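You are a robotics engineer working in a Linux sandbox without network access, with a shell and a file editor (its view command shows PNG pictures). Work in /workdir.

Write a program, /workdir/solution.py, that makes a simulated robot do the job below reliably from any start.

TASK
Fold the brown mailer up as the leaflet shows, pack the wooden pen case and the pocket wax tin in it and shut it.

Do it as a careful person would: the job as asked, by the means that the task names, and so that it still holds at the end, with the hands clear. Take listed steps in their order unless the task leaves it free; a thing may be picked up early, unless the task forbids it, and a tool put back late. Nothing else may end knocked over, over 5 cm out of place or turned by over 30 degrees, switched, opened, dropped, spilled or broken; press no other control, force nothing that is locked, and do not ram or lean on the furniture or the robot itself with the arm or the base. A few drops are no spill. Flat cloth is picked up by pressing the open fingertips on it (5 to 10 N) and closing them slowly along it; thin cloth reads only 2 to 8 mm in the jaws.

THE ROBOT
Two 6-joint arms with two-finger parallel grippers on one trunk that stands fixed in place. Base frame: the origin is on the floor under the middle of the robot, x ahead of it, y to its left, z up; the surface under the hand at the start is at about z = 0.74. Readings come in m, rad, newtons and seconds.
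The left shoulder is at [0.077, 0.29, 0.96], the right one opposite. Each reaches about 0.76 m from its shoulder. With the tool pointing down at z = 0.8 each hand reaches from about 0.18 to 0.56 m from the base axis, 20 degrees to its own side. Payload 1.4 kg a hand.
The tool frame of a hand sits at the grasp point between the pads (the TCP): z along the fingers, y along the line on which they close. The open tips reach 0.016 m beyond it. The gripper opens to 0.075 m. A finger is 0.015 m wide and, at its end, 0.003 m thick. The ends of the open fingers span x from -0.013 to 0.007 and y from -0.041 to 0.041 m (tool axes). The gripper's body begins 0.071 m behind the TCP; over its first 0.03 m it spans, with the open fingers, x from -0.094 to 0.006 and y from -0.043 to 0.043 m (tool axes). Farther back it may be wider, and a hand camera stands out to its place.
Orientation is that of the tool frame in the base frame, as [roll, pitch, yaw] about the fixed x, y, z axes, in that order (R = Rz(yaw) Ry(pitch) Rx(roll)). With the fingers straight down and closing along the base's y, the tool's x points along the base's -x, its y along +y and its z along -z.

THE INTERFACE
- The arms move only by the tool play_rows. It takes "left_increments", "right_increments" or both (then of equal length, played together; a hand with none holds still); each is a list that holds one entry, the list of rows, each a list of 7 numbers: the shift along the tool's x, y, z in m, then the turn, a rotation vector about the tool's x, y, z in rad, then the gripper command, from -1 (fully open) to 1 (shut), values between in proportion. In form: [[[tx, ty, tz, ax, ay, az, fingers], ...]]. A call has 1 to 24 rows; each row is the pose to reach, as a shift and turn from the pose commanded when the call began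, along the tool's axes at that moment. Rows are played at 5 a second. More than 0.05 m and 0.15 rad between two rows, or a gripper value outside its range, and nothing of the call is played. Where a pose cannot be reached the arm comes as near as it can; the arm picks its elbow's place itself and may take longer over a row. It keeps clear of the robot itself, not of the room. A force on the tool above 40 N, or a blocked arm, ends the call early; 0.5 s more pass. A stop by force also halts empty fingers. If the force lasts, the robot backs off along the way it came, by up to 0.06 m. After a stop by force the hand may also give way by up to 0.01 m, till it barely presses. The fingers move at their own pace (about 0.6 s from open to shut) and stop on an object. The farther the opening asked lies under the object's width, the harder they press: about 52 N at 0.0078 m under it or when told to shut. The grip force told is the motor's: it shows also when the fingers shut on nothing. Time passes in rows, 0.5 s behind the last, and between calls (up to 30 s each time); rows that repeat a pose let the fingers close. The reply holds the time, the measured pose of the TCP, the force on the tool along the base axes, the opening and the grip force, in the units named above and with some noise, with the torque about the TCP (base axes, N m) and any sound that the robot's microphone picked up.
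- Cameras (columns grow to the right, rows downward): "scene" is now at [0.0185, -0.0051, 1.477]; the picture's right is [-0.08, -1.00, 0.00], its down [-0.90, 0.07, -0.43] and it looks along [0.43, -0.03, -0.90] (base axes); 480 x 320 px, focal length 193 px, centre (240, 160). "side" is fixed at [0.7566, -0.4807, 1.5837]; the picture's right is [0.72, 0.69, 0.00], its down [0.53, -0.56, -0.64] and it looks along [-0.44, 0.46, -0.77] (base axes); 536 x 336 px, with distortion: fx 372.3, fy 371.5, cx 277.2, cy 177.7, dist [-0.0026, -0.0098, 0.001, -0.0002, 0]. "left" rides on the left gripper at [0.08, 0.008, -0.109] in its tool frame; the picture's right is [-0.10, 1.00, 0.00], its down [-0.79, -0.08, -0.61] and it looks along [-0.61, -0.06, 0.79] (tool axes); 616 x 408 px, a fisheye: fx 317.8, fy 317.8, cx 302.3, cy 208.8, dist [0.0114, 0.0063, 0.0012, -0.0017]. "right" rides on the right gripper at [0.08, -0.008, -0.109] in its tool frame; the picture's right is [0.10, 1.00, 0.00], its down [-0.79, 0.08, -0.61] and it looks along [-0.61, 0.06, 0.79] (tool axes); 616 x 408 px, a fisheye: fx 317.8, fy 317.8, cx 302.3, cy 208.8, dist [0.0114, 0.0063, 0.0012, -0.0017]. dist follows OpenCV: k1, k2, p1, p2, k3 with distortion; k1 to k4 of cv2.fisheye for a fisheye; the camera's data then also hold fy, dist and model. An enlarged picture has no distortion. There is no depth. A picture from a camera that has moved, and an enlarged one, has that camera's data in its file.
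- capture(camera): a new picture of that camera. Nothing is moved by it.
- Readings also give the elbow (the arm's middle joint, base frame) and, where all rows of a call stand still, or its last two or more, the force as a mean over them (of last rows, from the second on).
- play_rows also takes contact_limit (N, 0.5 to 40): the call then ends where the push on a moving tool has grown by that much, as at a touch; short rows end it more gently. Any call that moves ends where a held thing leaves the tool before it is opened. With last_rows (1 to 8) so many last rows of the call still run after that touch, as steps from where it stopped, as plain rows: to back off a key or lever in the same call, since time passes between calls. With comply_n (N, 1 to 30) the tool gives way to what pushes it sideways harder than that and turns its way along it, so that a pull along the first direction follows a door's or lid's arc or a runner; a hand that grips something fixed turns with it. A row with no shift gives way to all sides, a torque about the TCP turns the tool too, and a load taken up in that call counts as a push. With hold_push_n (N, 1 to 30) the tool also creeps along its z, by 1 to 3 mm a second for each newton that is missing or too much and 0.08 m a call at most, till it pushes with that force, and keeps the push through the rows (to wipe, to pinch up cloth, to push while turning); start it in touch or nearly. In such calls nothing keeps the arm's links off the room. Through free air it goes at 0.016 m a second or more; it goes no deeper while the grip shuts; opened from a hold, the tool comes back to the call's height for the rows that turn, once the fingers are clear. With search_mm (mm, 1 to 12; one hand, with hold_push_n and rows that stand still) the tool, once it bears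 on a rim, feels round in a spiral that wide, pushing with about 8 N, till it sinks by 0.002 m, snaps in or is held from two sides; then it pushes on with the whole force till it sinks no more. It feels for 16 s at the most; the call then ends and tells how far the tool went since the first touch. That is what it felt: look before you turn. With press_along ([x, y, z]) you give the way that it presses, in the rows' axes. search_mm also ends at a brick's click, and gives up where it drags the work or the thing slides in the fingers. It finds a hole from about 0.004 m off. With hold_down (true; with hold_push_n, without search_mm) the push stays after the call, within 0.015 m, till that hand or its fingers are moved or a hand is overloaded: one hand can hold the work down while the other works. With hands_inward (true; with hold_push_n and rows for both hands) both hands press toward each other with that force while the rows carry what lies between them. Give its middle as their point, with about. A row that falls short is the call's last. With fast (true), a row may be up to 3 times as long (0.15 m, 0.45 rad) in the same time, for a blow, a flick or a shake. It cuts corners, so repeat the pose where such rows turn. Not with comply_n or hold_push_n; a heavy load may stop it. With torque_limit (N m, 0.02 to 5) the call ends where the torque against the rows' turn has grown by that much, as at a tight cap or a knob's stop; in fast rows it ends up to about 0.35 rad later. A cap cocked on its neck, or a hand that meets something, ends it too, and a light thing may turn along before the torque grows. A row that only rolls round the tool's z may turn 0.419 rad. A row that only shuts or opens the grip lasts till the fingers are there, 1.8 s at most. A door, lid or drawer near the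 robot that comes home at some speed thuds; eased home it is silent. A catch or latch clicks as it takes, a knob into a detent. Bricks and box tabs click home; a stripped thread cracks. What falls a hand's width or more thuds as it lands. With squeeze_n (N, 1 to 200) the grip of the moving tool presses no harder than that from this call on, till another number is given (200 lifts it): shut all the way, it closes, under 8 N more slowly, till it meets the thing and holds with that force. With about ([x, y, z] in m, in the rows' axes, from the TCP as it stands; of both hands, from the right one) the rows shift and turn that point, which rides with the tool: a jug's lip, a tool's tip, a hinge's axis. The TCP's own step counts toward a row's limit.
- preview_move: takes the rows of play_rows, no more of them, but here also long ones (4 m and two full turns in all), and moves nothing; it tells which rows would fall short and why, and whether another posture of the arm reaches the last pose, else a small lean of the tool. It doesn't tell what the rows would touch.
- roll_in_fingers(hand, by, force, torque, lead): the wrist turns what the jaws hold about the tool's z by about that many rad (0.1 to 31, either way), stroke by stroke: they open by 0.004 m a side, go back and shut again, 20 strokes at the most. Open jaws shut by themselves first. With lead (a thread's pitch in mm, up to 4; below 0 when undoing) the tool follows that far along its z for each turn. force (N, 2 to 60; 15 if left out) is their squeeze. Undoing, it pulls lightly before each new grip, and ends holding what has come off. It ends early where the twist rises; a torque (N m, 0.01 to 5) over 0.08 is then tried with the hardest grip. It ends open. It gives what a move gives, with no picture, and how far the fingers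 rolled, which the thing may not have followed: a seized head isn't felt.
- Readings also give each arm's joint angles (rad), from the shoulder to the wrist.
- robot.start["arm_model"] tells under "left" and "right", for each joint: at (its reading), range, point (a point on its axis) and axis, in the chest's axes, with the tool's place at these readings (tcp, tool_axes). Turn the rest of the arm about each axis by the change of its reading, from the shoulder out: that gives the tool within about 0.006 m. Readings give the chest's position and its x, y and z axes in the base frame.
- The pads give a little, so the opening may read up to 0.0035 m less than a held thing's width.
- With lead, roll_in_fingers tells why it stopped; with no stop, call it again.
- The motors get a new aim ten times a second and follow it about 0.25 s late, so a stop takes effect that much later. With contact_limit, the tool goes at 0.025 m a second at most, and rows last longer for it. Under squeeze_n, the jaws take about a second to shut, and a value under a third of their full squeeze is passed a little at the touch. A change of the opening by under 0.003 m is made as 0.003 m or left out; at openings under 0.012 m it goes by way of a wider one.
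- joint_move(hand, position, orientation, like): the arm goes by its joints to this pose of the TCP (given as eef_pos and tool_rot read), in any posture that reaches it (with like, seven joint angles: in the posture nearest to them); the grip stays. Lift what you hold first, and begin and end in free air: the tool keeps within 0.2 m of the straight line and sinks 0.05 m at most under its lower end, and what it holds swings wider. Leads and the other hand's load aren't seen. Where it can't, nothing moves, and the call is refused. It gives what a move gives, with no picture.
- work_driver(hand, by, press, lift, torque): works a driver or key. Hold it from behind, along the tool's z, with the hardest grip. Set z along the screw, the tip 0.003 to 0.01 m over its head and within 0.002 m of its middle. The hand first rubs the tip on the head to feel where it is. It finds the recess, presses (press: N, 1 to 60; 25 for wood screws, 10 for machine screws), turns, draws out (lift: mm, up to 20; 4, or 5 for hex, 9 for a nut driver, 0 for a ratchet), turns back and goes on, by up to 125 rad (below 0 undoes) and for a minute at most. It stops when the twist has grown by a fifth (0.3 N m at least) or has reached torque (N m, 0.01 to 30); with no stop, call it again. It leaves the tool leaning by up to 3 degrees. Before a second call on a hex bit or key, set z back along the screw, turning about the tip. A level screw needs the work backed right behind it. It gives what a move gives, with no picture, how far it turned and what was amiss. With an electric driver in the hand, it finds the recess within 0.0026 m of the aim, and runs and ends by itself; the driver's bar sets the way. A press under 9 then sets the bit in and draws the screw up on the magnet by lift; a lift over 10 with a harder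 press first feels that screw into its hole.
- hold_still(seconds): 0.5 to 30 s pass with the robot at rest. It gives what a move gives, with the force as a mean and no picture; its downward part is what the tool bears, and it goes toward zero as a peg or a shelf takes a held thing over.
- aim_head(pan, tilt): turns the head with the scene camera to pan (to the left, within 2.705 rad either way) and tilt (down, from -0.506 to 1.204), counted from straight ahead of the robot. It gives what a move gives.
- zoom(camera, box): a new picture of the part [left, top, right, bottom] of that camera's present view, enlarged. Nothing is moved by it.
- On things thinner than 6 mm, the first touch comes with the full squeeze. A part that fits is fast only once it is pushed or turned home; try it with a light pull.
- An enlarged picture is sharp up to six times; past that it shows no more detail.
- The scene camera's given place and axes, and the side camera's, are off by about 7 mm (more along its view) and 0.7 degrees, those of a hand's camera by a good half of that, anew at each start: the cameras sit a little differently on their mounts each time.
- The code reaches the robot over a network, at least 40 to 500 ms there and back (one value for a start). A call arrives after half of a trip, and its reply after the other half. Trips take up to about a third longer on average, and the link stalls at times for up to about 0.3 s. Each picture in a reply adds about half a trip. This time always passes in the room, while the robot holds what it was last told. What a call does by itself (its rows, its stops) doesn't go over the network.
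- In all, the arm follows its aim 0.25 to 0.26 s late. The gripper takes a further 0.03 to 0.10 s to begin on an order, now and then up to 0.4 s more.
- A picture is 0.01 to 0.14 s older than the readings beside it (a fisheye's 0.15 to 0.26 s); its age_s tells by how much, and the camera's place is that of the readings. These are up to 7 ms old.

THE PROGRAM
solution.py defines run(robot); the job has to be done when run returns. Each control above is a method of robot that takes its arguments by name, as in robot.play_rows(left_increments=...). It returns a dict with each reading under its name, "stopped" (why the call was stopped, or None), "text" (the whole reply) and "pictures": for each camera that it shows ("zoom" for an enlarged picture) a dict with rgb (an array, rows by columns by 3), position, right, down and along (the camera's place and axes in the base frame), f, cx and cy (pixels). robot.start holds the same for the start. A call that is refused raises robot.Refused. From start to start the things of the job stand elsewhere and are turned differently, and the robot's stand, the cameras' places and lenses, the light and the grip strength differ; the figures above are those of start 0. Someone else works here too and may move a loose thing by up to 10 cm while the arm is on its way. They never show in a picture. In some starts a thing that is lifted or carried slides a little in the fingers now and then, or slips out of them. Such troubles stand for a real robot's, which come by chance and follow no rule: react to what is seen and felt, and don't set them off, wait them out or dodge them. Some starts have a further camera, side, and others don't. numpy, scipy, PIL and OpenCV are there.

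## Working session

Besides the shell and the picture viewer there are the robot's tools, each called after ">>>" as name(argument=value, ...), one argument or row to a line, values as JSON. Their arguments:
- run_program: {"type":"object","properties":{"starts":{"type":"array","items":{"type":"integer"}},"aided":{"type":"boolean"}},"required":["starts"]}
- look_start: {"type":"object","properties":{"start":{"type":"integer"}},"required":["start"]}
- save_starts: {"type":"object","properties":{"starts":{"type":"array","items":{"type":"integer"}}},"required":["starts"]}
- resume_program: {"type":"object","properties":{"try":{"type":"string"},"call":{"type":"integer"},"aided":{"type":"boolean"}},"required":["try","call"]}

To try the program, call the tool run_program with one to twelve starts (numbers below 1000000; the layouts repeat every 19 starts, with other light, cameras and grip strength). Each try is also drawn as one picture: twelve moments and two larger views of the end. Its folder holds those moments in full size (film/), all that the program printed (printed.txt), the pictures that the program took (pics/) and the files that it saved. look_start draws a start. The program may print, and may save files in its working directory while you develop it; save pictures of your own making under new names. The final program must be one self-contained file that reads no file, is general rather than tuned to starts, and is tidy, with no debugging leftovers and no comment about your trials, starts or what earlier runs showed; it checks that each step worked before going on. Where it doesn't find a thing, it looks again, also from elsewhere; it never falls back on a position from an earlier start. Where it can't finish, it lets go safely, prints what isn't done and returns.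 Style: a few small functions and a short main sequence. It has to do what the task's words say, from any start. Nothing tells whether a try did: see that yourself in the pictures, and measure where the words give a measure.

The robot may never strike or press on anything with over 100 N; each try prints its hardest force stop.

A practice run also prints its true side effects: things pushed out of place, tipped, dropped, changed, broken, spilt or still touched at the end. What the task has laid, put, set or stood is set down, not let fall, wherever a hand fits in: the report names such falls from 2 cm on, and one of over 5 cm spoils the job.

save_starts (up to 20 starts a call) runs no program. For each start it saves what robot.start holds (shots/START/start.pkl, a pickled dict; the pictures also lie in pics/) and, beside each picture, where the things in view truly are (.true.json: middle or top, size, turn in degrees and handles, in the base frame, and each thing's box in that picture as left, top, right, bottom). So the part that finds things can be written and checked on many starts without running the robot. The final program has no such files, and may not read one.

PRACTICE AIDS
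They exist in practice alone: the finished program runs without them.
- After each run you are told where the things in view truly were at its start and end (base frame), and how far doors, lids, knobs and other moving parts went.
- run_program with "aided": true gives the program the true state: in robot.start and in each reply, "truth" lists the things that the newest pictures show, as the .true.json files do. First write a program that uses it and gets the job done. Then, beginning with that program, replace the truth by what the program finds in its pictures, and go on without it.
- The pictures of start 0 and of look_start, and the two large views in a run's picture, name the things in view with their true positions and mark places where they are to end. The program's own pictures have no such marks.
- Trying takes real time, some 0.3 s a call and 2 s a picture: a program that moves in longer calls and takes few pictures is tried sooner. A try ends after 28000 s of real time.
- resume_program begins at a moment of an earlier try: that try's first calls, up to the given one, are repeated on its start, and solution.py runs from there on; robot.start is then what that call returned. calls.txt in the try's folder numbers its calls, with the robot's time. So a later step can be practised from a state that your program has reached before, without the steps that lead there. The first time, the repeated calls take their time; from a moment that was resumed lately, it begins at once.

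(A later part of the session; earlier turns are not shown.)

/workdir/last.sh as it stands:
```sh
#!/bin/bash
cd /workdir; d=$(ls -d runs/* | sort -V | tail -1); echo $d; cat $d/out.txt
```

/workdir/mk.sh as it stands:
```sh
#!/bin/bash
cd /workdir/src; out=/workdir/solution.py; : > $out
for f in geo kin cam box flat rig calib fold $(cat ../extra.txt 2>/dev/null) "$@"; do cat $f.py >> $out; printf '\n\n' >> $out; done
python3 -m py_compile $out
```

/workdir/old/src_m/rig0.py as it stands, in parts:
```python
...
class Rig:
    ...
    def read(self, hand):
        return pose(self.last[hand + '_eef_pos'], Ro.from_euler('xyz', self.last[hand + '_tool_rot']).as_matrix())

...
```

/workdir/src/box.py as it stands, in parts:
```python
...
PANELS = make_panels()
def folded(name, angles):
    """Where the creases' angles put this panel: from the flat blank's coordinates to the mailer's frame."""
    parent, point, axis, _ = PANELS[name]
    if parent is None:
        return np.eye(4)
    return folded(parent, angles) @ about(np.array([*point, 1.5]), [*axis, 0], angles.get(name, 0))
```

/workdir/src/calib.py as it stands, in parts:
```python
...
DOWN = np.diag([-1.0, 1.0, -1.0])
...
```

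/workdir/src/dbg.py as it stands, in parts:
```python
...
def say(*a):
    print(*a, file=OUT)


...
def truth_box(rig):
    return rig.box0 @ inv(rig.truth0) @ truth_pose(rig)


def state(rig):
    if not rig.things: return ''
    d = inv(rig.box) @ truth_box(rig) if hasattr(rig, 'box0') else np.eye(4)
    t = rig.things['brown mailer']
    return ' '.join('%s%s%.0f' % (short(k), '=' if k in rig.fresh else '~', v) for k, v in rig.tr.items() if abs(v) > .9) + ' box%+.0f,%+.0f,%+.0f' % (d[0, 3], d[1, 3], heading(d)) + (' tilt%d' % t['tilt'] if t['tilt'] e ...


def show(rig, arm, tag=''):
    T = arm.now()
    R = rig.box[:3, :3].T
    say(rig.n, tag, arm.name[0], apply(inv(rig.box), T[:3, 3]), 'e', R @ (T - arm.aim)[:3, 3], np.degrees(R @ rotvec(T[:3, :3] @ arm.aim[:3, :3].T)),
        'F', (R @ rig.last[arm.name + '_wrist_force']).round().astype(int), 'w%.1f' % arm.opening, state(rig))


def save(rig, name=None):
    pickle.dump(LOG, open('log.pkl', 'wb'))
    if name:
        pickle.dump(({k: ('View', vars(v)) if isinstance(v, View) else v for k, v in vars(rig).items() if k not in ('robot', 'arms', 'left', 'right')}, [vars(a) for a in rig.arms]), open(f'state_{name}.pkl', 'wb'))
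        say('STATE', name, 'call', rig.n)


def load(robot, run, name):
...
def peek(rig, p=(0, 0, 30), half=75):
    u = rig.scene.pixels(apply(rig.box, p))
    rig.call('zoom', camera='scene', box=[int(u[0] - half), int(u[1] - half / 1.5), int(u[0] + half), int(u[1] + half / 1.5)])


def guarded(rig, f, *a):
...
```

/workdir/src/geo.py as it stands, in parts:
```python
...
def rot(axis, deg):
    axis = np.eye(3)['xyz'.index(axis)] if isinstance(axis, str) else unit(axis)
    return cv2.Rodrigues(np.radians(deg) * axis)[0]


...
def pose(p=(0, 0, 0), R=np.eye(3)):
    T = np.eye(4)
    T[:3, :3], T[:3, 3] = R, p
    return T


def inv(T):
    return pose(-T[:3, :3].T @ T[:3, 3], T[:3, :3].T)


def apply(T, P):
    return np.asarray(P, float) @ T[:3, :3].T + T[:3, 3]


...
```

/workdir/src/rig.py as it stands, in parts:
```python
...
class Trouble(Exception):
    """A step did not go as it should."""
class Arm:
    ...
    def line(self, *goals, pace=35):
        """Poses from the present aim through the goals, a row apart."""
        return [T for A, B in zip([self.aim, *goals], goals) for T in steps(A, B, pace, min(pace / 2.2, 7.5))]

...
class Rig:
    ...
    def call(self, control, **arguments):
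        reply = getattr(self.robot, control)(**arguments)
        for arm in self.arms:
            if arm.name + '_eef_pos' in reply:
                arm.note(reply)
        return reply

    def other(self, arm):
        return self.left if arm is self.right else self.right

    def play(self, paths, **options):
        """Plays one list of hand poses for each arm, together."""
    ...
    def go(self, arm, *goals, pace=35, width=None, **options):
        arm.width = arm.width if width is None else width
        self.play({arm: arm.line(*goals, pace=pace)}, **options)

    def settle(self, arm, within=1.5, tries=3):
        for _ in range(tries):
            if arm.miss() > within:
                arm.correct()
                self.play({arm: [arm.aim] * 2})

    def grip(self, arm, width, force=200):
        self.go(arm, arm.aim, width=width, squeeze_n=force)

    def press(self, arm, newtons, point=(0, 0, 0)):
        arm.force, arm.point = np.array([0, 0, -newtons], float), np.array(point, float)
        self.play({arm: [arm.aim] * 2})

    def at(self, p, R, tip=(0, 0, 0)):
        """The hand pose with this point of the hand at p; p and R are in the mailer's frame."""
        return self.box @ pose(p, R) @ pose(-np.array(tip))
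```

```bash
cd /workdir && cp src/fold.py old/fold_v2a.py && cat > src/fold.py <<'E'
# ---------------------------------------------------------------- folding

FRONT = rot('z', 90) @ DOWN
UP = np.array([0, 0, 1.0])


def held(arm, inward=0, ahead=0, spin=0):
    """A hand's orientation in the mailer's frame. With all three zero its fingers point down and close along X, and
    its camera faces the robot; spin turns the camera outward, then the fingers tilt toward the lid and the middle."""
    return rot('y', arm.u * inward) @ rot('x', ahead) @ rot('z', arm.u * spin) @ FRONT


def raised(T, mm):
    return pose([0, 0, mm]) @ T


def drawn_back(T, mm):
    return T @ pose([0, 0, -mm])


def parked(arm):
    return pose([290, 400 * arm.side, 930], DOWN)


def park(rig, *arms):
    rig.play({arm: arm.line(parked(arm), pace=42) for arm in arms})


def let_up(rig, *arms, height=25):
    for arm in arms:
        arm.force = np.zeros(3)
    rig.play({arm: arm.line(raised(arm.aim, 3), raised(arm.aim, height), pace=12) for arm in arms})


def crease_axes(name):
    """A flat panel's crease: its axis, and the level direction that leads from it out across the panel."""
    axis = np.array([*PANELS[name][2], 0.0])
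    return axis, np.cross(UP, axis)


def lowest(R, y=0):
    """The corner of the fingertip that meets the table first."""
    return np.array([np.interp(R[2, 0], [-0.1, 0.1], [6, -4]), y, 0])


def pad(R, width, way):
    """The tip of the pad of that finger which lies this way from the other."""
    return np.array([1, width / 2 * np.sign(R[:, 1] @ way), 0])


def on(name, angles, p):
    return apply(folded(name, angles), p)


def pry(rig, arm, name, edge, R, lean, newtons=22, squeeze=10):
    """Lifts a flat flap. One fingertip presses the card down beyond the crease; the other stands on the table, grips
    the flap's edge and takes it up as the hand leans in."""
    axis, out = crease_axes(name)
    R = rot(axis, -2.3) @ R
    tip = lowest(R, -37 * np.sign(R[:, 1] @ out))
    spot = np.array([*edge, 0]) - 69.5 * out
    rig.go(arm, rig.at(spot + 70 * UP, R, tip), rig.at(spot + 12 * UP, R, tip), width=75, squeeze_n=squeeze)
    rig.settle(arm); show(rig, arm, 'over')
    rig.go(arm, rig.at(spot + 3 * UP, R, tip), pace=5)
    rig.press(arm, newtons / 2, tip * [1, 0.3, 1])
    rig.press(arm, newtons, tip * [1, 0.5, 1]); show(rig, arm, 'pressed')
    rig.grip(arm, 0, squeeze); show(rig, arm, 'gripped')
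    arm.point = tip = tip * [1, arm.opening / 75, 1]
    p = apply(inv(rig.box) @ arm.aim, tip)
    rig.go(arm, *[rig.at(p, rot(axis, a) @ R, tip) for a in np.linspace(0, lean, 13)[1:]]); show(rig, arm, 'lean')
    rig.grip(arm, min(arm.opening + 10, 75))
    rig.press(arm, 3, tip)
    let_up(rig, arm, height=50); show(rig, arm, 'open')


def hold(rig, arm, spot, inward=35, newtons=14):
    """Presses the card down on the table with shut fingers."""
    R = held(arm, inward, 0, 90)
    tip = lowest(R)
    T = rig.at([*spot, 14], R, tip)
    rig.go(arm, raised(T, 110), T, width=0)
    rig.settle(arm, 2)
    rig.go(arm, raised(T, -10), pace=5)
    rig.press(arm, newtons, tip); show(rig, arm, 'hold')


def trace(rig, arm, poses, pace=10, parts=4, tag=''):
    for part in np.array_split(np.arange(len(poses)), parts):
        rig.go(arm, *[poses[i] for i in part], pace=pace); show(rig, arm, tag)


def lift_lid(rig, arm, top=92):
    """The lower of the open fingers slides under the pried wing and carries lid and back wall up."""
    R = held(arm, 63, 5)
    tip = pad(R, 75, -UP)
    rig.go(arm, rig.at([arm.u * 165, 185, 70], R, tip), rig.at([arm.u * 160, 185, 8], R, tip), width=75)
    rig.settle(arm); show(rig, arm, 'before')
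    rig.go(arm, rig.at([arm.u * 150, 185, 7], R, tip), rig.at([arm.u * 70, 185, 8], R, tip), pace=10); show(rig, arm, 'under')

    def carry(a):
        p = on('lid', {'back': a, 'lid': min(a / 4, 8)}, [arm.u * 70, 185, -7])
        return rig.at(p, R @ rot('z', -arm.u * 0.85 * a), tip)

    trace(rig, arm, [carry(a) for a in np.arange(8, top + 1, 4)], pace=14, tag='lid')
    rig.go(arm, *[carry(a) for a in np.arange(top, top - 37, -6)], pace=20)
    rig.go(arm, drawn_back(arm.aim, 110), pace=25); show(rig, arm, 'out')


def swing_front(rig, arm, top=124):
    """The pad of one finger takes the pried front wall by its edge and folds it over."""
    def carry(a, back=0):
        R = rot('x', np.interp(a, [35, 110], [35, 0])) @ held(arm, 20, 0, 90)
        edge = on('front', {'front': a}, [arm.u * 50, -117, 0]) + rot('x', 35) @ [0, 0, -12]
        face = on('front', {'front': a}, [arm.u * 50, -104, 0])
        p = edge + (face - edge) * np.clip((a - 35) / 20, 0, 1)
        return rig.at([p[0], p[1] - back, max(p[2], 6)], R, pad(R, 50, [0, -1, 0]))

    rig.go(arm, raised(carry(15, 20), 80), carry(15, 20), width=50)
    rig.settle(arm); show(rig, arm, 'before')
    trace(rig, arm, [carry(a) for a in np.linspace(15, top, 24)], tag='front')
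    rig.settle(arm, 3, 2); show(rig, arm, 'over')
    rig.go(arm, carry(105), carry(88, 8), raised(carry(88, 8), 70), pace=15); show(rig, arm, 'out')


def push_back(rig, arm, top=124):
    """Shut fingers fold the back wall over from behind."""
    R = held(arm, 57, 10)

    def carry(a, off=0):
        return rig.at(on('lid', {'back': a, 'lid': 5}, [arm.u * 72, 150, -4 - off]), R, [7, 0, 0])

    rig.go(arm, rig.box @ pose([arm.u * 130, 0, 30]) @ inv(rig.box) @ carry(55, 25), carry(55, 25), width=0); show(rig, arm, 'before')
    trace(rig, arm, [carry(a) for a in np.linspace(55, top, 16)], pace=14, tag='back')
    rig.go(arm, carry(105), carry(88, 15), pace=20)
    rig.go(arm, drawn_back(arm.aim, 110), pace=25); show(rig, arm, 'out')


def fold_ear(rig, arm, wall, top=130):
    end = 'left' if arm.u < 0 else 'right'
    name, s = f'{end} {wall} ear', 1 if wall == 'back' else -1
    R = held(arm, 60, 20) if wall == 'back' else held(arm, 45, 0, 90)

    def carry(a, off=0):
        return rig.at(on(name, {'back': 90, 'front': 90, name: a}, [arm.u * 137, s * 80, -4 - off]), R, [1, 0, 0])

    rig.go(arm, drawn_back(carry(0, 15), 80), carry(0, 15), width=0)
    rig.settle(arm, 3, 2); show(rig, arm, 'before')
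    trace(rig, arm, [carry(a) for a in np.linspace(0, top, 16)], parts=3, tag='ear')
    rig.settle(arm, 3, 2); show(rig, arm, 'over')
    rig.go(arm, carry(95, 10), drawn_back(carry(95, 10), 90), pace=20); show(rig, arm, 'out')
E
cat > src/e8.py <<'E'
def main(rig):
    L, R = rig.arms
    rig.box = truth_box(rig)
    pry(rig, L, 'left wing', (-142, 188), held(L, 0, 32), 45)
    hold(rig, R, (70, -20))
    save(rig, 'held')
    lift_lid(rig, L)
    let_up(rig, R, height=90)
    park(rig, L, R)
    peek(rig, half=90); rig.box = truth_box(rig)
    save(rig, 'lid')
    pry(rig, L, 'front', (-55, -119), held(L, 40, 0, 90), 45)
    hold(rig, R, (70, 20))
    save(rig, 'held2')
    swing_front(rig, L)
    peek(rig)
    save(rig, 'front')


def run(robot):
    guarded(load(robot, 18, 'placed'), main)
E
./mk.sh dbg e8
```

```text
(no output)
```

>>> resume_program(
  try="runs/018_start1",
  call=66,
  aided=true,
)

```text
start 1: the program ran to its end; ended at 198 s after 49 calls; force stops 0; side effects: order box is still touched; picture: runs/021_start1/film.png
truly, at the start (base frame, m): brown mailer middle [0.46, -0.001, 0.741], turned -90.0 degrees; wooden pen case middle [0.541, -0.45, 0.749], turned -139.0 degrees; brown mailer inside top [0.464, -0.001, 0.743], turned -90.0 degrees; pocket wax tin middle [0.59, 0.239, 0.749], turned 50.0 degrees; brown mailer left inner wall middle [0.46, 0.197, 0.741], turned to 0.0 degrees (shut 90.0, open 0.0); brown mailer left wall top middle [0.46, 0.164, 0.741], turned to 0.0 degrees (shut 90.0, open 0.0); brown mailer left front ear middle [0.373, 0.121, 0.741], turned to -0.0 degrees (shut 90.0, open 0.0); brown mailer right inner wall middle [0.46, -0.2, 0.741], turned to 0.0 degrees (shut 90.0, open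 0.0); brown mailer left outer wall middle [0.46, 0.13, 0.741], turned to -0.0 degrees (shut 90.0, open 0.0)
truly, at the end (base frame, m): brown mailer middle [0.359, 0.002, 0.741], turned -89.0 degrees; wooden pen case middle [0.541, -0.45, 0.749], turned -139.0 degrees; brown mailer inside top [0.363, 0.002, 0.743], turned -89.0 degrees; pocket wax tin middle [0.598, 0.174, 0.749], turned 50.0 degrees; brown mailer right outer wall middle [0.362, -0.13, 0.742], turned to 0.0 degrees (shut 90.0, open 0.0); brown mailer right back ear middle [0.443, -0.119, 0.758], turned to 0.0 degrees (shut 90.0, open 0.0); brown mailer right wall top middle [0.363, -0.164, 0.742], turned to 0.1 degrees (shut 90.0, open 0.0); brown mailer back wall middle [0.442, 0.003, 0.759], turned to 34.1 degrees (shut 90.0, open 0.0); brown mailer right front ear middle [0.276, -0.123, 0.749], turned to 0.0 degrees (shut 90.0, open 0.0); brown mailer front wall middle [0.273, 0.0, 0.75], turned to 15.8 degrees (shut 90.0, open 0.0); brown mailer left front ear middle [0.271, 0.123, 0.749], turned to 0.0 degrees (shut 90.0, open 0.0); brown mailer right inner wall middle [0.363, -0.197, 0.742], turned to -0.0 degrees (shut 90.0, open 0.0); brown mailer right lid wing middle [0.516, -0.107, 0.808], turned to 0.0 degrees (shut 90.0, open 0.0); brown mailer lid middle [0.513, 0.005, 0.807], turned to 0.4 degrees (shut 90.0, open 0.0); brown mailer left outer wall middle [0.356, 0.133, 0.742], turned to 0.1 degrees (shut 90.0, open 0.0); brown mailer left wall top middle [0.356, 0.167, 0.742], turned to 0.2 degrees (shut 90.0, open 0.0)
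truly, parts that move: brown mailer left inner wall turns from 90 (shut) to 0 (open) degrees: 0 at the start, 0 to 0 on the way, -0 at the end; brown mailer left wall top turns from 90 (shut) to 0 (open) degrees: 0 at the start, 0 to 0.2 on the way, 0.2 at the end; brown mailer left front ear turns from 90 (shut) to 0 (open) degrees: -0 at the start, -0 to -0 on the way, 0 at the end; brown mailer right inner wall turns from 90 (shut) to 0 (open) degrees: 0 at the start, 0 to 0 on the way, -0 at the end; brown mailer left outer wall turns from 90 (shut) to 0 (open) degrees: -0 at the start, -0 to 0.1 on the way, 0.1 at the end; brown mailer left back ear turns from 90 (shut) to 0 (open) degrees: 0 at the start, 0 to 0.1 on the way, 0.1 at the end; brown mailer left lid wing turns from 90 (shut) to 0 (open) degrees: 0 at the start, 0 to 48.6 on the way, 21.7 at the end; brown mailer back wall turns from 90 (shut) to 0 (open) degrees: -0 at the start, -0 to 83.5 on the way, 34.1 at the end
```

```bash
cd /workdir && ./last.sh | cut -c1-170
```

```text
runs/021_start1
70 over l [-108.2  192.9   13.4] e [ 1.4 -0.2 -0.3] [ 0.  -0.5  0.3] F [ 2  7 -1] w74.9  box+0,+0,+0
73 pressed l [-112.4  185.4   -2.6] e [-2.8 -7.7 -7.3] [-0.7  1.5 -1.1] F [-1 -4 28] w74.9  box+0,+0,+0
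74 gripped l [-110.7  186.8   -2.4] e [-1.1 -6.3 -7.1] [-0.4  1.3 -1.4] F [-2 -6 28] w65.3  box-1,+1,+0
75 lean l [-110.2  172.6    8.5] e [-11.4 -20.5 -18.5] [-5.6  2.2  0.3] F [ 0 -1 20] w50.9 lw=49 box-1,+0,+0
78 open l [-102.9  191.5   82.2] e [-4.1 -1.6  5.3] [ 0.4  0.7 -0.5] F [-1  0 -2] w60.7 lw=21 box+0,+0,+0
84 hold r [ 67.5 -18.7   4.7] e [ 2.4  1.3 -2.8] [ 1.2 -0.9  0.7] F [ 1  1 19] w0.0 lw=21 box+0,+0,+0
STATE held call 84
86 before l [-142.9  186.3   41.9] e [0.2 0.3 0.4] [ 1.  -0.7 -0.2] F [  1 -11   3] w74.6 lw=21 box+0,+0,+0
87 under l [-63.2 193.6  40.7] e [-10.1   7.6  -0.8] [0.9 0.5 0.9] F [-3 10 -2] w74.6 back=3 lw=27 box+1,+0,-1
88 lid l [-59.2 159.5  75.4] e [ -6.1   3.  -16.3] [0.1 1.9 1.1] F [ 0  8 -5] w74.9 back=20 lid=7 lw=27 box+1,+0,-1
89 lid l [-63.5 115.3 113. ] e [ -8.    4.9 -13.4] [-0.   2.   1.4] F [ 0  8 -4] w74.6 back=47 lid=7 lw=24 box+1,+0,-1
90 lid l [-68.   71.4 131.3] e [-9.1  7.4 -7.8] [0.7 1.9 1.8] F [-1  7 -3] w74.6 back=68 lid=7 lw=22 box+1,+0,-1
91 lid l [-71.7  30.4 133.4] e [-8.4 14.6 -2.2] [2.2 1.6 2.5] F [-2  7 -2] w74.9 back=84 lid=6 lw=22 box-1,-3,+1
93 out l [-156.1   93.   179. ] e [-2.4  1.1 -1. ] [0.1 0.2 0.1] F [ 1  0 -3] w74.6 back=34 lw=22 box-1,-3,+1
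STATE lid call 96
100 over l [-49.7 -85.5  16.9] e [0.7 1.2 2.6] [ 0.5 -0.4 -0.1] F [ 3  2 -3] w74.6 back=34 lw=22 box+0,+0,+0
103 pressed l [-55.6 -88.1  -0.7] e [-5.2 -1.5 -6. ] [0.6 0.1 0.8] F [-4 -5 25] w74.2 back=34 lw=22 box+1,+1,+0
104 gripped l [-55.3 -84.    0.1] e [-4.9  2.6 -5.3] [ 1.7 -0.1  1.6] F [-3 -4 23] w64.8 back=34 lw=22 box+1,+1,+0
105 lean l [-52.8 -73.9  24.9] e [-2.4  1.6 -2.4] [ 0.2  1.1 -0.8] F [ 4 -1 21] w57.1 front=44 back=34 lw=22 box+1,+2,+0
108 open l [-49.5 -74.4  79.9] e [0.9 1.1 2.6] [-0.7 -0.2  0.7] F [-1  0 -2] w67.2 front=16 back=34 lw=22 box+1,+2,+0
114 hold r [68.5 18.2  4.5] e [ 3.5 -1.8 -2.9] [-0.5 -0.9 -1.3] F [ 1  0 19] w0.0 front=16 back=34 lw~22 box+1,+2,+0
STATE held2 call 114
115 !! left hand out of reach, approached as far as the arm can: row 12 (row 12: the arm would meet the robot's body; short by 0.003 m and 0.035 rad)
TROUBLE a pose was out of reach
```

```bash
cd /workdir && ls runs/021_start1/film runs/021_start1/pics | head -40; tail -28 runs/021_start1/calls.txt | cut -c1-100
```

```text
runs/021_start1/film:
00_103s.png
01_110s.png
02_118s.png
03_125s.png
04_133s.png
05_141s.png
06_149s.png
07_158s.png
08_166s.png
09_178s.png
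10_189s.png
11_198s.png

runs/021_start1/pics:
087_left.json
087_left.png
124_zoom.json
124_zoom.png
88 145.6 s play_rows
89 147.4 s play_rows
90 149.1 s play_rows
91 150.8 s play_rows
92 153.1 s play_rows
93 155.0 s play_rows
94 157.7 s play_rows
95 161.1 s play_rows
96 161.3 s zoom
97 165.4 s play_rows
98 166.4 s play_rows
99 167.5 s play_rows
100 168.6 s play_rows
101 169.7 s play_rows
102 170.9 s play_rows
103 172.0 s play_rows
104 177.7 s play_rows
105 180.8 s play_rows
106 181.8 s play_rows
107 183.1 s play_rows
108 184.8 s play_rows
109 189.1 s play_rows
110 190.1 s play_rows
111 191.2 s play_rows
112 192.3 s play_rows
113 193.6 s play_rows
114 194.8 s play_rows
115 198.0 s play_rows
```

View /workdir/runs/021_start1/film.png

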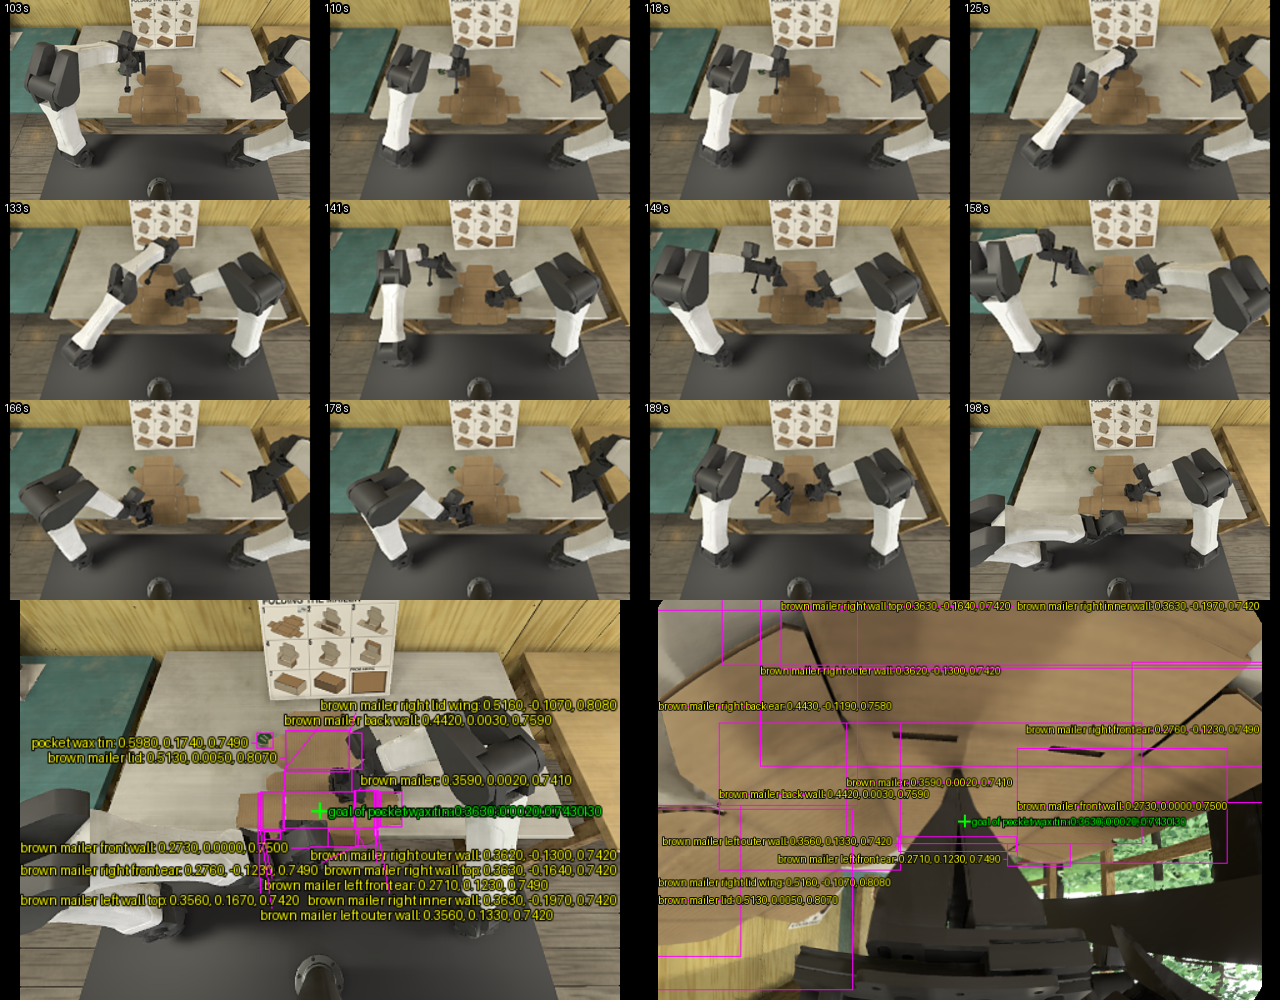

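```bash
cd /workdir && cat > src/e8.py <<'E'
def main(rig):
    arm, R_ = rig.arms
    R = held(arm, 63, 5)
    tip = pad(R, 75, -UP)
    rig.go(arm, rig.at([arm.u * 165, 185, 70], R, tip), rig.at([arm.u * 160, 185, 8], R, tip), width=75)
    rig.settle(arm)
    rig.go(arm, rig.at([arm.u * 150, 185, 7], R, tip), rig.at([arm.u * 66, 185, 8], R, tip), pace=10)
    def carry(a):
        p = on('lid', {'back': a, 'lid': min(a / 4, 8)}, [arm.u * 66, 185, -7])
        return rig.at(p, R @ rot('z', -arm.u * 0.8 * a), tip)
    now = 4
    for a in (50, 30, 15, 8, 72, 50, 35, 20, 92, 70, 55, 40, 25, 110, 85, 70, 55, 40, 130, 105, 90, 75, 60):
        rig.go(arm, *[carry(b) for b in np.linspace(now, a, int(abs(a - now) / 5) + 2)[1:]], pace=14); now = a
        say(a, rig.n, state(rig))
    rig.call('hold_still', seconds=20); say(state(rig))


def run(robot):
    guarded(load(robot, 21, 'held'), main)
E
./mk.sh dbg e8
```

```text
(no output)
```

>>> resume_program(
  try="runs/021_start1",
  call=84,
  aided=true,
)

```text
start 1: the program ran to its end; ended at 212 s after 27 calls; force stops 0; side effects: order box is still touched; order box lid is still touched; picture: runs/022_start1/film.png
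truly, at the start (base frame, m): brown mailer middle [0.46, -0.001, 0.741], turned -90.0 degrees; wooden pen case middle [0.541, -0.45, 0.749], turned -139.0 degrees; brown mailer inside top [0.464, -0.001, 0.743], turned -90.0 degrees; pocket wax tin middle [0.59, 0.239, 0.749], turned 50.0 degrees; brown mailer left inner wall middle [0.46, 0.197, 0.741], turned to 0.0 degrees (shut 90.0, open 0.0); brown mailer left wall top middle [0.46, 0.164, 0.741], turned to 0.0 degrees (shut 90.0, open 0.0); brown mailer left front ear middle [0.373, 0.121, 0.741], turned to -0.0 degrees (shut 90.0, open 0.0); brown mailer right inner wall middle [0.46, -0.2, 0.741], turned to 0.0 degrees (shut 90.0, open 0.0); brown mailer left outer wall middle [0.46, 0.13, 0.741], turned to -0.0 degrees (shut 90.0, open 0.0)
truly, at the end (base frame, m): brown mailer middle [0.337, 0.006, 0.741], turned -75.0 degrees; wooden pen case middle [0.541, -0.45, 0.749], turned -139.0 degrees; brown mailer inside top [0.341, 0.007, 0.743], turned -75.0 degrees; pocket wax tin middle [0.599, 0.164, 0.749], turned 51.0 degrees; brown mailer lid middle [0.461, 0.04, 0.835], turned to 1.2 degrees (shut 90.0, open 0.0); brown mailer right outer wall middle [0.371, -0.121, 0.742], turned to 0.0 degrees (shut 90.0, open 0.0); brown mailer tuck flap middle [0.508, 0.053, 0.901], turned to -0.4 degrees (shut 90.0, open 0.0); brown mailer left lid wing middle [0.426, 0.145, 0.84], turned to 21.6 degrees (shut 90.0, open 0.0); brown mailer right front ear middle [0.285, -0.135, 0.742], turned to 0.0 degrees (shut 90.0, open 0.0); brown mailer right wall top middle [0.38, -0.153, 0.742], turned to 0.1 degrees (shut 90.0, open 0.0); brown mailer right back ear middle [0.442, -0.093, 0.765], turned to 0.0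 degrees (shut 90.0, open 0.0); brown mailer front wall middle [0.252, -0.017, 0.742], turned to 0.0 degrees (shut 90.0, open 0.0); brown mailer back wall middle [0.41, 0.026, 0.766], turned to 52.2 degrees (shut 90.0, open 0.0); brown mailer right inner wall middle [0.388, -0.185, 0.742], turned to -0.0 degrees (shut 90.0, open 0.0); brown mailer right lid wing middle [0.49, -0.068, 0.835], turned to 0.0 degrees (shut 90.0, open 0.0); brown mailer left back ear middle [0.378, 0.145, 0.765], turned to 0.1 degrees (shut 90.0, open 0.0)
truly, parts that move: brown mailer left inner wall turns from 90 (shut) to 0 (open) degrees: 0 at the start, 0 to 0 on the way, -0 at the end; brown mailer left wall top turns from 90 (shut) to 0 (open) degrees: 0 at the start, 0 to 0.2 on the way, 0.2 at the end; brown mailer left front ear turns from 90 (shut) to 0 (open) degrees: -0 at the start, -0 to -0 on the way, 0 at the end; brown mailer right inner wall turns from 90 (shut) to 0 (open) degrees: 0 at the start, 0 to 0 on the way, -0 at the end; brown mailer left outer wall turns from 90 (shut) to 0 (open) degrees: -0 at the start, -0 to -0 on the way, 0 at the end; brown mailer left back ear turns from 90 (shut) to 0 (open) degrees: 0 at the start, 0 to 0.1 on the way, 0.1 at the end; brown mailer left lid wing turns from 90 (shut) to 0 (open) degrees: 0 at the start, 0 to 48.6 on the way, 21.6 at the end; brown mailer back wall turns from 90 (shut) to 0 (open) degrees: -0 at the start, -0 to 99.9 on the way, 52.2 at the end
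```

```bash
cd /workdir && ./last.sh | cut -c1-170
```

```text
runs/022_start1
50 88 back=46 lid=7 lw=25 box+1,+1,-1
30 89 back=31 lid=4 lw=25 box+1,+1,-1
15 90 back=19 lid=1 lw=24 box+1,+1,-1
8 91 back=17 lw=22 box+1,+1,-1
72 92 back=70 lid=6 lw=22 box+1,+1,-1
50 93 back=51 lid=4 lw=22 box+1,+1,-1
35 94 back=40 lid=3 lw=22 box+1,+1,-1
20 95 back=29 lw=22 box+1,+1,-1
92 96 back=84 lid=5 lw=22 box-1,-3,+1
70 97 back=69 lid=5 lw=22 box-1,-3,+1
55 98 back=58 lid=4 lw=22 box-1,-3,+1
40 99 back=45 lid=2 lw=22 box-1,-3,+1
25 100 back=34 lid=1 lw=21 box-1,-3,+1
110 101 back=87 lid=5 lw=21 box-4,-17,+10
85 102 back=73 lid=5 lw=21 box-4,-17,+10
70 103 back=62 lid=4 lw=21 box-4,-17,+10
55 104 back=52 lid=2 lw=21 box-4,-17,+10
40 105 back=42 lid=1 lw=21 box-4,-17,+10
130 106 back=100 lid=6 lw=22 box-4,-26,+16
105 107 back=91 lid=5 lw=22 box-4,-26,+16
90 108 back=91 lid=5 lw=22 box-4,-26,+16
75 109 back=62 lid=2 lw=22 box-4,-26,+16
60 110 back=52 lid=1 lw=22 box-4,-23,+15
back=52 lid=1 lw=22 box-4,-23,+15
```

```bash
cd /workdir && cat > src/e8.py <<'E'
def main(rig):
    arm, R_ = rig.arms
    rig.box = truth_box(rig); say(rig.box[:3, 3])
    pry(rig, arm, 'front', (-55, -119), held(arm, 45, 0, 90), 42)
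    hold(rig, R_, (70, 35), newtons=20)
    save(rig, 'held')
    def carry(a, back=0):
        R = rot('x', np.interp(a, [35, 110], [32, 0])) @ held(arm, 15, 0, 90)
        edge = on('front', {'front': a}, [arm.u * 50, -117, 0]) + rot('x', 32) @ [0, 0, -12]
        face = on('front', {'front': a}, [arm.u * 50, -104, 0])
        p = edge + (face - edge) * np.clip((a - 35) / 20, 0, 1)
        return rig.at([p[0], p[1] - back, max(p[2], 6)], R, pad(R, 70, [0, -1, 0]))
    rig.go(arm, raised(carry(15, 15), 80), carry(15, 15), width=70)
    rig.settle(arm); show(rig, arm, 'before')
    now = 15
    for a in (45, 70, 40, 20, 70, 0, 20, 100, 70, 45, 25, 100, 0, 30, 130, 100, 70, 45, 160, 130, 100, 70, 50, 0):
        if a == 0:
            rig.call('hold_still', seconds=10)
        else:
            rig.go(arm, *[carry(b) for b in np.linspace(now, a, int(abs(a - now) / 6) + 2)[1:]], pace=14); now = a
        show(rig, arm, a)


def run(robot):
    guarded(load(robot, 16, 'placed'), main)
E
./mk.sh dbg e8
```

```text
(no output)
```

>>> resume_program(
  try="runs/016_start1",
  call=51,
  aided=true,
)

```text
start 1: the program ran to its end; ended at 198 s after 45 calls; force stops 0; side effects: order box is still touched; picture: runs/023_start1/film.png
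truly, at the start (base frame, m): brown mailer middle [0.46, -0.001, 0.741], turned -90.0 degrees; wooden pen case middle [0.541, -0.45, 0.749], turned -139.0 degrees; brown mailer inside top [0.464, -0.001, 0.743], turned -90.0 degrees; pocket wax tin middle [0.59, 0.239, 0.749], turned 50.0 degrees; brown mailer left inner wall middle [0.46, 0.197, 0.741], turned to 0.0 degrees (shut 90.0, open 0.0); brown mailer left wall top middle [0.46, 0.164, 0.741], turned to 0.0 degrees (shut 90.0, open 0.0); brown mailer left front ear middle [0.373, 0.121, 0.741], turned to -0.0 degrees (shut 90.0, open 0.0); brown mailer right inner wall middle [0.46, -0.2, 0.741], turned to 0.0 degrees (shut 90.0, open 0.0); brown mailer left outer wall middle [0.46, 0.13, 0.741], turned to -0.0 degrees (shut 90.0, open 0.0)
truly, at the end (base frame, m): brown mailer middle [0.417, 0.017, 0.741], turned -89.0 degrees; wooden pen case middle [0.541, -0.45, 0.749], turned -139.0 degrees; brown mailer inside top [0.421, 0.017, 0.743], turned -89.0 degrees; pocket wax tin middle [0.59, 0.239, 0.749], turned 50.0 degrees; brown mailer right back ear middle [0.506, -0.104, 0.742], turned to 0.0 degrees (shut 90.0, open 0.0); brown mailer right outer wall middle [0.419, -0.115, 0.742], turned to 0.0 degrees (shut 90.0, open 0.0); brown mailer front wall middle [0.329, 0.015, 0.742], turned to -0.0 degrees (shut 90.0, open 0.0); brown mailer right wall top middle [0.42, -0.148, 0.742], turned to 0.1 degrees (shut 90.0, open 0.0); brown mailer back wall middle [0.505, 0.018, 0.742], turned to 0.0 degrees (shut 90.0, open 0.0); brown mailer left front ear middle [0.328, 0.138, 0.742], turned to 0.0 degrees (shut 90.0, open 0.0); brown mailer right inner wall middle [0.421, -0.182, 0.742], turned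 to -0.0 degrees (shut 90.0, open 0.0); brown mailer left outer wall middle [0.415, 0.148, 0.742], turned to 0.0 degrees (shut 90.0, open 0.0); brown mailer right front ear middle [0.333, -0.107, 0.742], turned to 0.1 degrees (shut 90.0, open 0.0); brown mailer right lid wing middle [0.594, -0.092, 0.742], turned to 0.0 degrees (shut 90.0, open 0.0); brown mailer left wall top middle [0.414, 0.182, 0.742], turned to 0.1 degrees (shut 90.0, open 0.0); brown mailer lid middle [0.592, 0.02, 0.742], turned to -0.0 degrees (shut 90.0, open 0.0)
truly, parts that move: brown mailer left inner wall turns from 90 (shut) to 0 (open) degrees: 0 at the start, 0 to 0 on the way, 0 at the end; brown mailer left wall top turns from 90 (shut) to 0 (open) degrees: 0 at the start, 0 to 0.1 on the way, 0.1 at the end; brown mailer left front ear turns from 90 (shut) to 0 (open) degrees: -0 at the start, -0 to -0 on the way, 0 at the end; brown mailer right inner wall turns from 90 (shut) to 0 (open) degrees: 0 at the start, 0 to 0 on the way, -0 at the end; brown mailer left outer wall turns from 90 (shut) to 0 (open) degrees: -0 at the start, -0 to -0 on the way, 0 at the end; brown mailer left back ear turns from 90 (shut) to 0 (open) degrees: 0 at the start, 0 to 0 on the way, 0 at the end; brown mailer back wall turns from 90 (shut) to 0 (open) degrees: -0 at the start, -0 to -0 on the way, 0 at the end; brown mailer left lid wing turns from 90 (shut) to 0 (open) degrees: 0 at the start, 0 to 0 on the way, 0 at the end
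```

```bash
cd /workdir && ./last.sh | cut -c1-170
```

```text
runs/023_start1
[432.9  -1.2 740. ]
55 over l [-52.  -88.7  13.2] e [-1.2 -2.  -1.5] [-0.8  0.2  0.3] F [-1  3 -4] w74.4  box+0,+0,+0
58 pressed l [-56.7 -91.7  -1.2] e [-5.9 -5.1 -7. ] [-1.4  0.7  1.9] F [-7 -2 29] w74.6  box+0,+0,+0
59 gripped l [-47.8 -94.2   0.4] e [ 2.9 -7.6 -5.3] [-0.7 -1.4  0.5] F [-2 -5 25] w49.4  box-1,+4,+1
60 lean l [-45.3 -60.2   5.2] e [  5.4  18.  -16.1] [ 6.1 -0.8 -1.6] F [ 6  2 16] w0.0  box-4,+1,+1
63 open l [-51.3 -75.6  71. ] e [-0.5  2.6 -0.3] [-0.5  0.4  0.5] F [ 1  0 -2] w10.1  box-11,-6,+1
68 hold r [66.9 33.2  3.6] e [ 1.8 -1.8 -3.8] [ 0.3 -0.1  0.6] F [ 0 -3 23] w0.0  box-11,-6,+1
STATE held call 68
72 before l [-58.  -99.   21.7] e [-8.9 -4.5 -3.1] [-1.1  2.   0.5] F [-6 -8 15] w70.1  box-11,-6,+1
73 45 l [-44.8 -60.5  49. ] e [ 4.2  1.5 -0.3] [ 0.1 -0.7 -1. ] F [-1 -2 -2] w70.1  box-12,-5,+0
74 70 l [-45.9 -39.7  55.4] e [3.2 1.7 0.2] [ 0.1 -0.6 -0.9] F [-2 -5  1] w70.1  box-12,-5,+0
75 40 l [-51.7 -67.7  45.5] e [-2.7 -1.1 -1. ] [-0.7  0.4  0.6] F [ 3  4 -3] w70.1  box-12,-5,+0
76 20 l [-51.3 -77.3  27.6] e [-2.2  0.7 -1.4] [-0.2 -0.   0.8] F [0 2 2] w70.1  box-12,-5,+0
77 70 l [-47.2 -38.8  56.9] e [1.8 2.7 1.7] [ 0.6 -0.2 -0.3] F [-2 -5  0] w70.1  box-12,-5,+0
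78 0 l [-48.6 -41.3  55.4] e [0.5 0.1 0.2] [-0.3 -0.  -0.5] F [-2 -3  0] w70.1  box-12,-5,+0
79 20 l [-50.7 -76.6  27.5] e [-1.7  1.4 -1.5] [-0.1  0.   0.7] F [0 2 3] w70.1  box-12,-5,+0
80 100 l [-47.  -13.5  51. ] e [2.  2.5 0.6] [ 0.6 -0.3 -0.3] F [-3 -6  0] w70.1  box-12,-5,+0
81 70 l [-50.8 -41.7  54.1] e [-1.7 -0.3 -1.1] [-0.5  0.3  0.6] F [ 3  4 -2] w70.1  box-12,-5,+0
82 45 l [-51.  -63.2  47.8] e [-1.9 -1.2 -1.6] [-0.6  0.2  0.7] F [ 3  4 -2] w70.1  box-12,-5,+0
83 25 l [-50.9 -75.6  33.5] e [-1.9  0.6 -0.4] [-0.   0.1  1. ] F [-1  2  3] w70.1  box-12,-5,+0
84 100 l [-48.2 -13.2  51.8] e [0.8 2.8 1.4] [ 0.7 -0.6 -0.5] F [-4 -6  0] w70.1  box-12,-5,+0
85 0 l [-49.1 -15.7  51. ] e [-0.   0.3  0.5] [-0.2 -0.5 -0.6] F [-2 -5  1] w70.1  box-12,-5,+0
86 30 l [-52.5 -73.6  37.6] e [-3.5  0.2 -0.9] [-0.5  0.2  0.8] F [-1  1  3] w70.1  box-12,-5,+0
87 130 l [-48.5   5.1  39.8] e [ 0.6 -1.2  1.4] [-0.2 -0.3 -0.7] F [-3 -6  1] w70.1  box-12,-5,+0
88 100 l [-50.9 -16.1  49.5] e [-1.8 -0.1 -0.9] [-0.4  0.5  0.8] F [ 3  6 -2] w70.1  box-12,-5,+0
89 70 l [-51.8 -42.6  53.9] e [-2.7 -1.2 -1.3] [-0.6  0.3  0.6] F [ 2  4 -2] w70.1  box-12,-5,+0
90 45 l [-51.9 -62.7  48.6] e [-2.9 -0.7 -0.8] [-0.6  0.2  0.7] F [ 3  3 -2] w70.1  box-12,-5,+0
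91 160 l [-47.3  21.5  19.8] e [1.7 0.8 0.8] [ 0.  -0.6 -0.6] F [-3 -8  0] w70.1  box-12,-5,+0
92 130 l [-49.5   4.3  34.9] e [-0.5 -2.  -3.4] [-0.9  0.2  0.6] F [ 4  7 -2] w70.1  box-12,-5,+0
93 100 l [-51.6 -16.4  48.8] e [-2.6 -0.4 -1.6] [-0.3  0.6  0.7] F [ 2  5 -1] w70.1  box-12,-5,+0
94 70 l [-51.4 -42.6  54.5] e [-2.4 -1.2 -0.7] [-0.6  0.6  0.8] F [ 3  4 -2] w70.1  box-12,-5,+0
95 50 l [-51.3 -58.7  50.5] e [-2.2 -1.1 -1. ] [-0.6  0.2  0.7] F [ 4  5 -2] w70.1  box-12,-5,+0
96 0 l [-50.2 -56.7  52.6] e [-1.2  0.9  1.1] [ 0.5 -0.2  0.9] F [ 3  4 -2] w70.1  box-12,-5,+0
```

```bash
cd /workdir && python3 - <<'E'
s=open('src/fold.py').read()
s=s.replace("""    rig.press(arm, newtons / 2, tip * [1, 0.3, 1])
    rig.press(arm, newtons, tip * [1, 0.5, 1]); show(rig, arm, 'pressed')
    rig.grip(arm, 0, squeeze); show(rig, arm, 'gripped')
""","""    rig.press(arm, newtons / 2, tip * [1, -0.5, 1]); show(rig, arm, 'pressed')
    rig.press(arm, newtons, tip * [1, 0.3, 1]); show(rig, arm, 'pressed')
    rig.grip(arm, 0, squeeze); show(rig, arm, 'gripped')
    if arm.opening < 55:
        raise Trouble('missed the edge')
""")
open('src/fold.py','w').write(s)
s=open('src/e8.py').read()
s=s.replace("held(arm, 45, 0, 90), 42","held(arm, 38, 0, 90), 40").replace("        show(rig, arm, a)","        say(a, rig.n, state(rig))")
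open('src/e8.py','w').write(s)
E
./mk.sh dbg e8
```

```text
(no output)
```

>>> resume_program(
  try="runs/016_start1",
  call=51,
  aided=true,
)

```text
start 1: the program ran to its end; ended at 201 s after 45 calls; force stops 0; side effects: order box is still touched; picture: runs/024_start1/film.png
truly, at the start (base frame, m): brown mailer middle [0.46, -0.001, 0.741], turned -90.0 degrees; wooden pen case middle [0.541, -0.45, 0.749], turned -139.0 degrees; brown mailer inside top [0.464, -0.001, 0.743], turned -90.0 degrees; pocket wax tin middle [0.59, 0.239, 0.749], turned 50.0 degrees; brown mailer left inner wall middle [0.46, 0.197, 0.741], turned to 0.0 degrees (shut 90.0, open 0.0); brown mailer left wall top middle [0.46, 0.164, 0.741], turned to 0.0 degrees (shut 90.0, open 0.0); brown mailer left front ear middle [0.373, 0.121, 0.741], turned to -0.0 degrees (shut 90.0, open 0.0); brown mailer right inner wall middle [0.46, -0.2, 0.741], turned to 0.0 degrees (shut 90.0, open 0.0); brown mailer left outer wall middle [0.46, 0.13, 0.741], turned to -0.0 degrees (shut 90.0, open 0.0)
truly, at the end (base frame, m): brown mailer middle [0.42, 0.006, 0.741], turned -89.0 degrees; wooden pen case middle [0.541, -0.45, 0.749], turned -139.0 degrees; brown mailer inside top [0.424, 0.006, 0.743], turned -89.0 degrees; pocket wax tin middle [0.59, 0.239, 0.749], turned 50.0 degrees; brown mailer right back ear middle [0.508, -0.116, 0.742], turned to 0.0 degrees (shut 90.0, open 0.0); brown mailer right outer wall middle [0.422, -0.126, 0.742], turned to 0.0 degrees (shut 90.0, open 0.0); brown mailer front wall middle [0.332, 0.005, 0.742], turned to 1.4 degrees (shut 90.0, open 0.0); brown mailer back wall middle [0.508, 0.007, 0.741],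 turned to 0.0 degrees (shut 90.0, open 0.0); brown mailer left front ear middle [0.331, 0.127, 0.742], turned to 0.0 degrees (shut 90.0, open 0.0); brown mailer right wall top middle [0.422, -0.159, 0.742], turned to 0.1 degrees (shut 90.0, open 0.0); brown mailer left outer wall middle [0.418, 0.137, 0.742], turned to 0.0 degrees (shut 90.0, open 0.0); brown mailer right inner wall middle [0.423, -0.193, 0.742], turned to -0.0 degrees (shut 90.0, open 0.0); brown mailer right front ear middle [0.335, -0.118, 0.742], turned to 0.0 degrees (shut 90.0, open 0.0); brown mailer right lid wing middle [0.596, -0.103, 0.742], turned to 0.0 degrees (shut 90.0, open 0.0); brown mailer left wall top middle [0.417, 0.171, 0.742], turned to 0.1 degrees (shut 90.0, open 0.0); brown mailer lid middle [0.594, 0.009, 0.742], turned to -0.0 degrees (shut 90.0, open 0.0)
truly, parts that move: brown mailer left inner wall turns from 90 (shut) to 0 (open) degrees: 0 at the start, 0 to 0 on the way, -0 at the end; brown mailer left wall top turns from 90 (shut) to 0 (open) degrees: 0 at the start, 0 to 0.1 on the way, 0.1 at the end; brown mailer left front ear turns from 90 (shut) to 0 (open) degrees: -0 at the start, -0 to -0 on the way, 0 at the end; brown mailer right inner wall turns from 90 (shut) to 0 (open) degrees: 0 at the start, 0 to 0 on the way, -0 at the end; brown mailer left outer wall turns from 90 (shut) to 0 (open) degrees: -0 at the start, -0 to -0 on the way, 0 at the end; brown mailer left back ear turns from 90 (shut) to 0 (open) degrees: 0 at the start, 0 to 0 on the way, 0 at the end; brown mailer back wall turns from 90 (shut) to 0 (open) degrees: -0 at the start, -0 to -0 on the way, 0 at the end; brown mailer left lid wing turns from 90 (shut) to 0 (open) degrees: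 0 at the start, 0 to 0 on the way, 0 at the end
```

```bash
cd /workdir && ./last.sh | cut -c1-170
```

```text
runs/024_start1
[432.9  -1.2 740. ]
55 over l [-52.2 -85.3  13.4] e [-2.   1.3 -0.8] [ 0.4  0.8 -0.2] F [ 0  4 -4] w74.4  box+0,+0,+0
57 pressed l [-53.9 -84.7   5.1] e [-3.6  1.9 -0.2] [ 0.8  0.9 -0.1] F [-2  3 18] w74.4  box+0,+0,+0
58 pressed l [-59.2 -89.2  -0.9] e [-8.9 -2.6 -6.1] [-1.1  1.4  1.8] F [-5  1 30] w74.2  box+0,+0,+0
59 gripped l [-58.7 -89.5  -1.1] e [-8.5 -2.9 -6.3] [-1.1  0.9  2.7] F [-5 -2 30] w71.3  box-0,-1,+0
60 lean l [-58.2 -68.6  17.4] e [-8.   8.3 -9.9] [ 2.3  1.6 -1.1] F [ 2  0 18] w38.2 front=2 box-0,-3,+0
63 open l [-53.6 -74.   76.6] e [-3.3  2.9 -0.8] [-0.8  0.5  1.3] F [ 0  0 -2] w47.8 front=2 box-0,-3,+0
68 hold r [69.3 35.   3.3] e [ 4.2  0.  -4.1] [ 1.  -1.1  0.4] F [ 0 -3 24] w0.0 front=2 box-0,-3,+0
STATE held call 68
72 before l [-57.7 -99.5  22. ] e [-8.7 -5.  -2.8] [-0.8  1.9  0.3] F [-9 -9 15] w69.8 front=2 box-0,-3,+0
45 73 front=1 box-1,-3,+0
70 74 front=1 box-1,-3,+0
40 75 front=1 box-1,-3,+0
20 76 front=1 box-1,-3,+0
70 77 front=1 box-1,-3,+0
0 78 front=1 box-1,-3,+0
20 79 front=1 box-1,-3,+0
100 80 front=1 box-1,-3,+0
70 81 front=1 box-1,-3,+0
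45 82 front=1 box-1,-3,+0
25 83 front=1 box-1,-3,+0
100 84 front=1 box-1,-3,+0
0 85 front=1 box-1,-3,+0
30 86 front=1 box-1,-2,+0
130 87 front=1 box-1,-2,+0
100 88 front=1 box-1,-2,+0
70 89 front=1 box-1,-2,+0
45 90 front=1 box-1,-2,+0
160 91 front=1 box-1,-2,+0
130 92 front=1 box-1,-2,+0
100 93 front=1 box-1,-2,+0
70 94 front=1 box-1,-2,+0
50 95 front=1 box-1,-2,+0
0 96 front=1 box-1,-2,+0
```

```bash
cd /workdir && cat > src/e8.py <<'E'
def main(rig):
    arm, R_ = rig.arms
    def carry(a, back=0):
        R = rot('x', np.interp(a, [35, 110], [18, 0])) @ held(arm, 12, 0, 90)
        edge = on('front', {'front': a}, [arm.u * 55, -114, 0]) + rot('x', 18) @ [0, 0, -14]
        face = on('front', {'front': a}, [arm.u * 55, -104, 0])
        p = edge + (face - edge) * np.clip((a - 45) / 20, 0, 1)
        return rig.at([p[0], p[1] - back, max(p[2], 6)], R, pad(R, 70, [0, -1, 0]))
    rig.go(arm, raised(carry(15, 15), 80), carry(15, 15), width=70)
    rig.settle(arm); show(rig, arm, 'before')
    now = 15
    for a in (35, 50, 70, 40, 20, 70, 0, 20, 100, 70, 45, 25, 100, 0, 30, 130, 100, 70, 45, 160, 130, 100, 70, 50, 0):
        if a == 0:
            rig.call('hold_still', seconds=10)
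        else:
            rig.go(arm, *[carry(b) for b in np.linspace(now, a, int(abs(a - now) / 6) + 2)[1:]], pace=14); now = a
        say(a, rig.n, state(rig))
        if rig.tr['front'] < 10: return


def run(robot):
    guarded(load(robot, 21, 'held2'), main)
E
./mk.sh dbg e8
```

```text
(no output)
```

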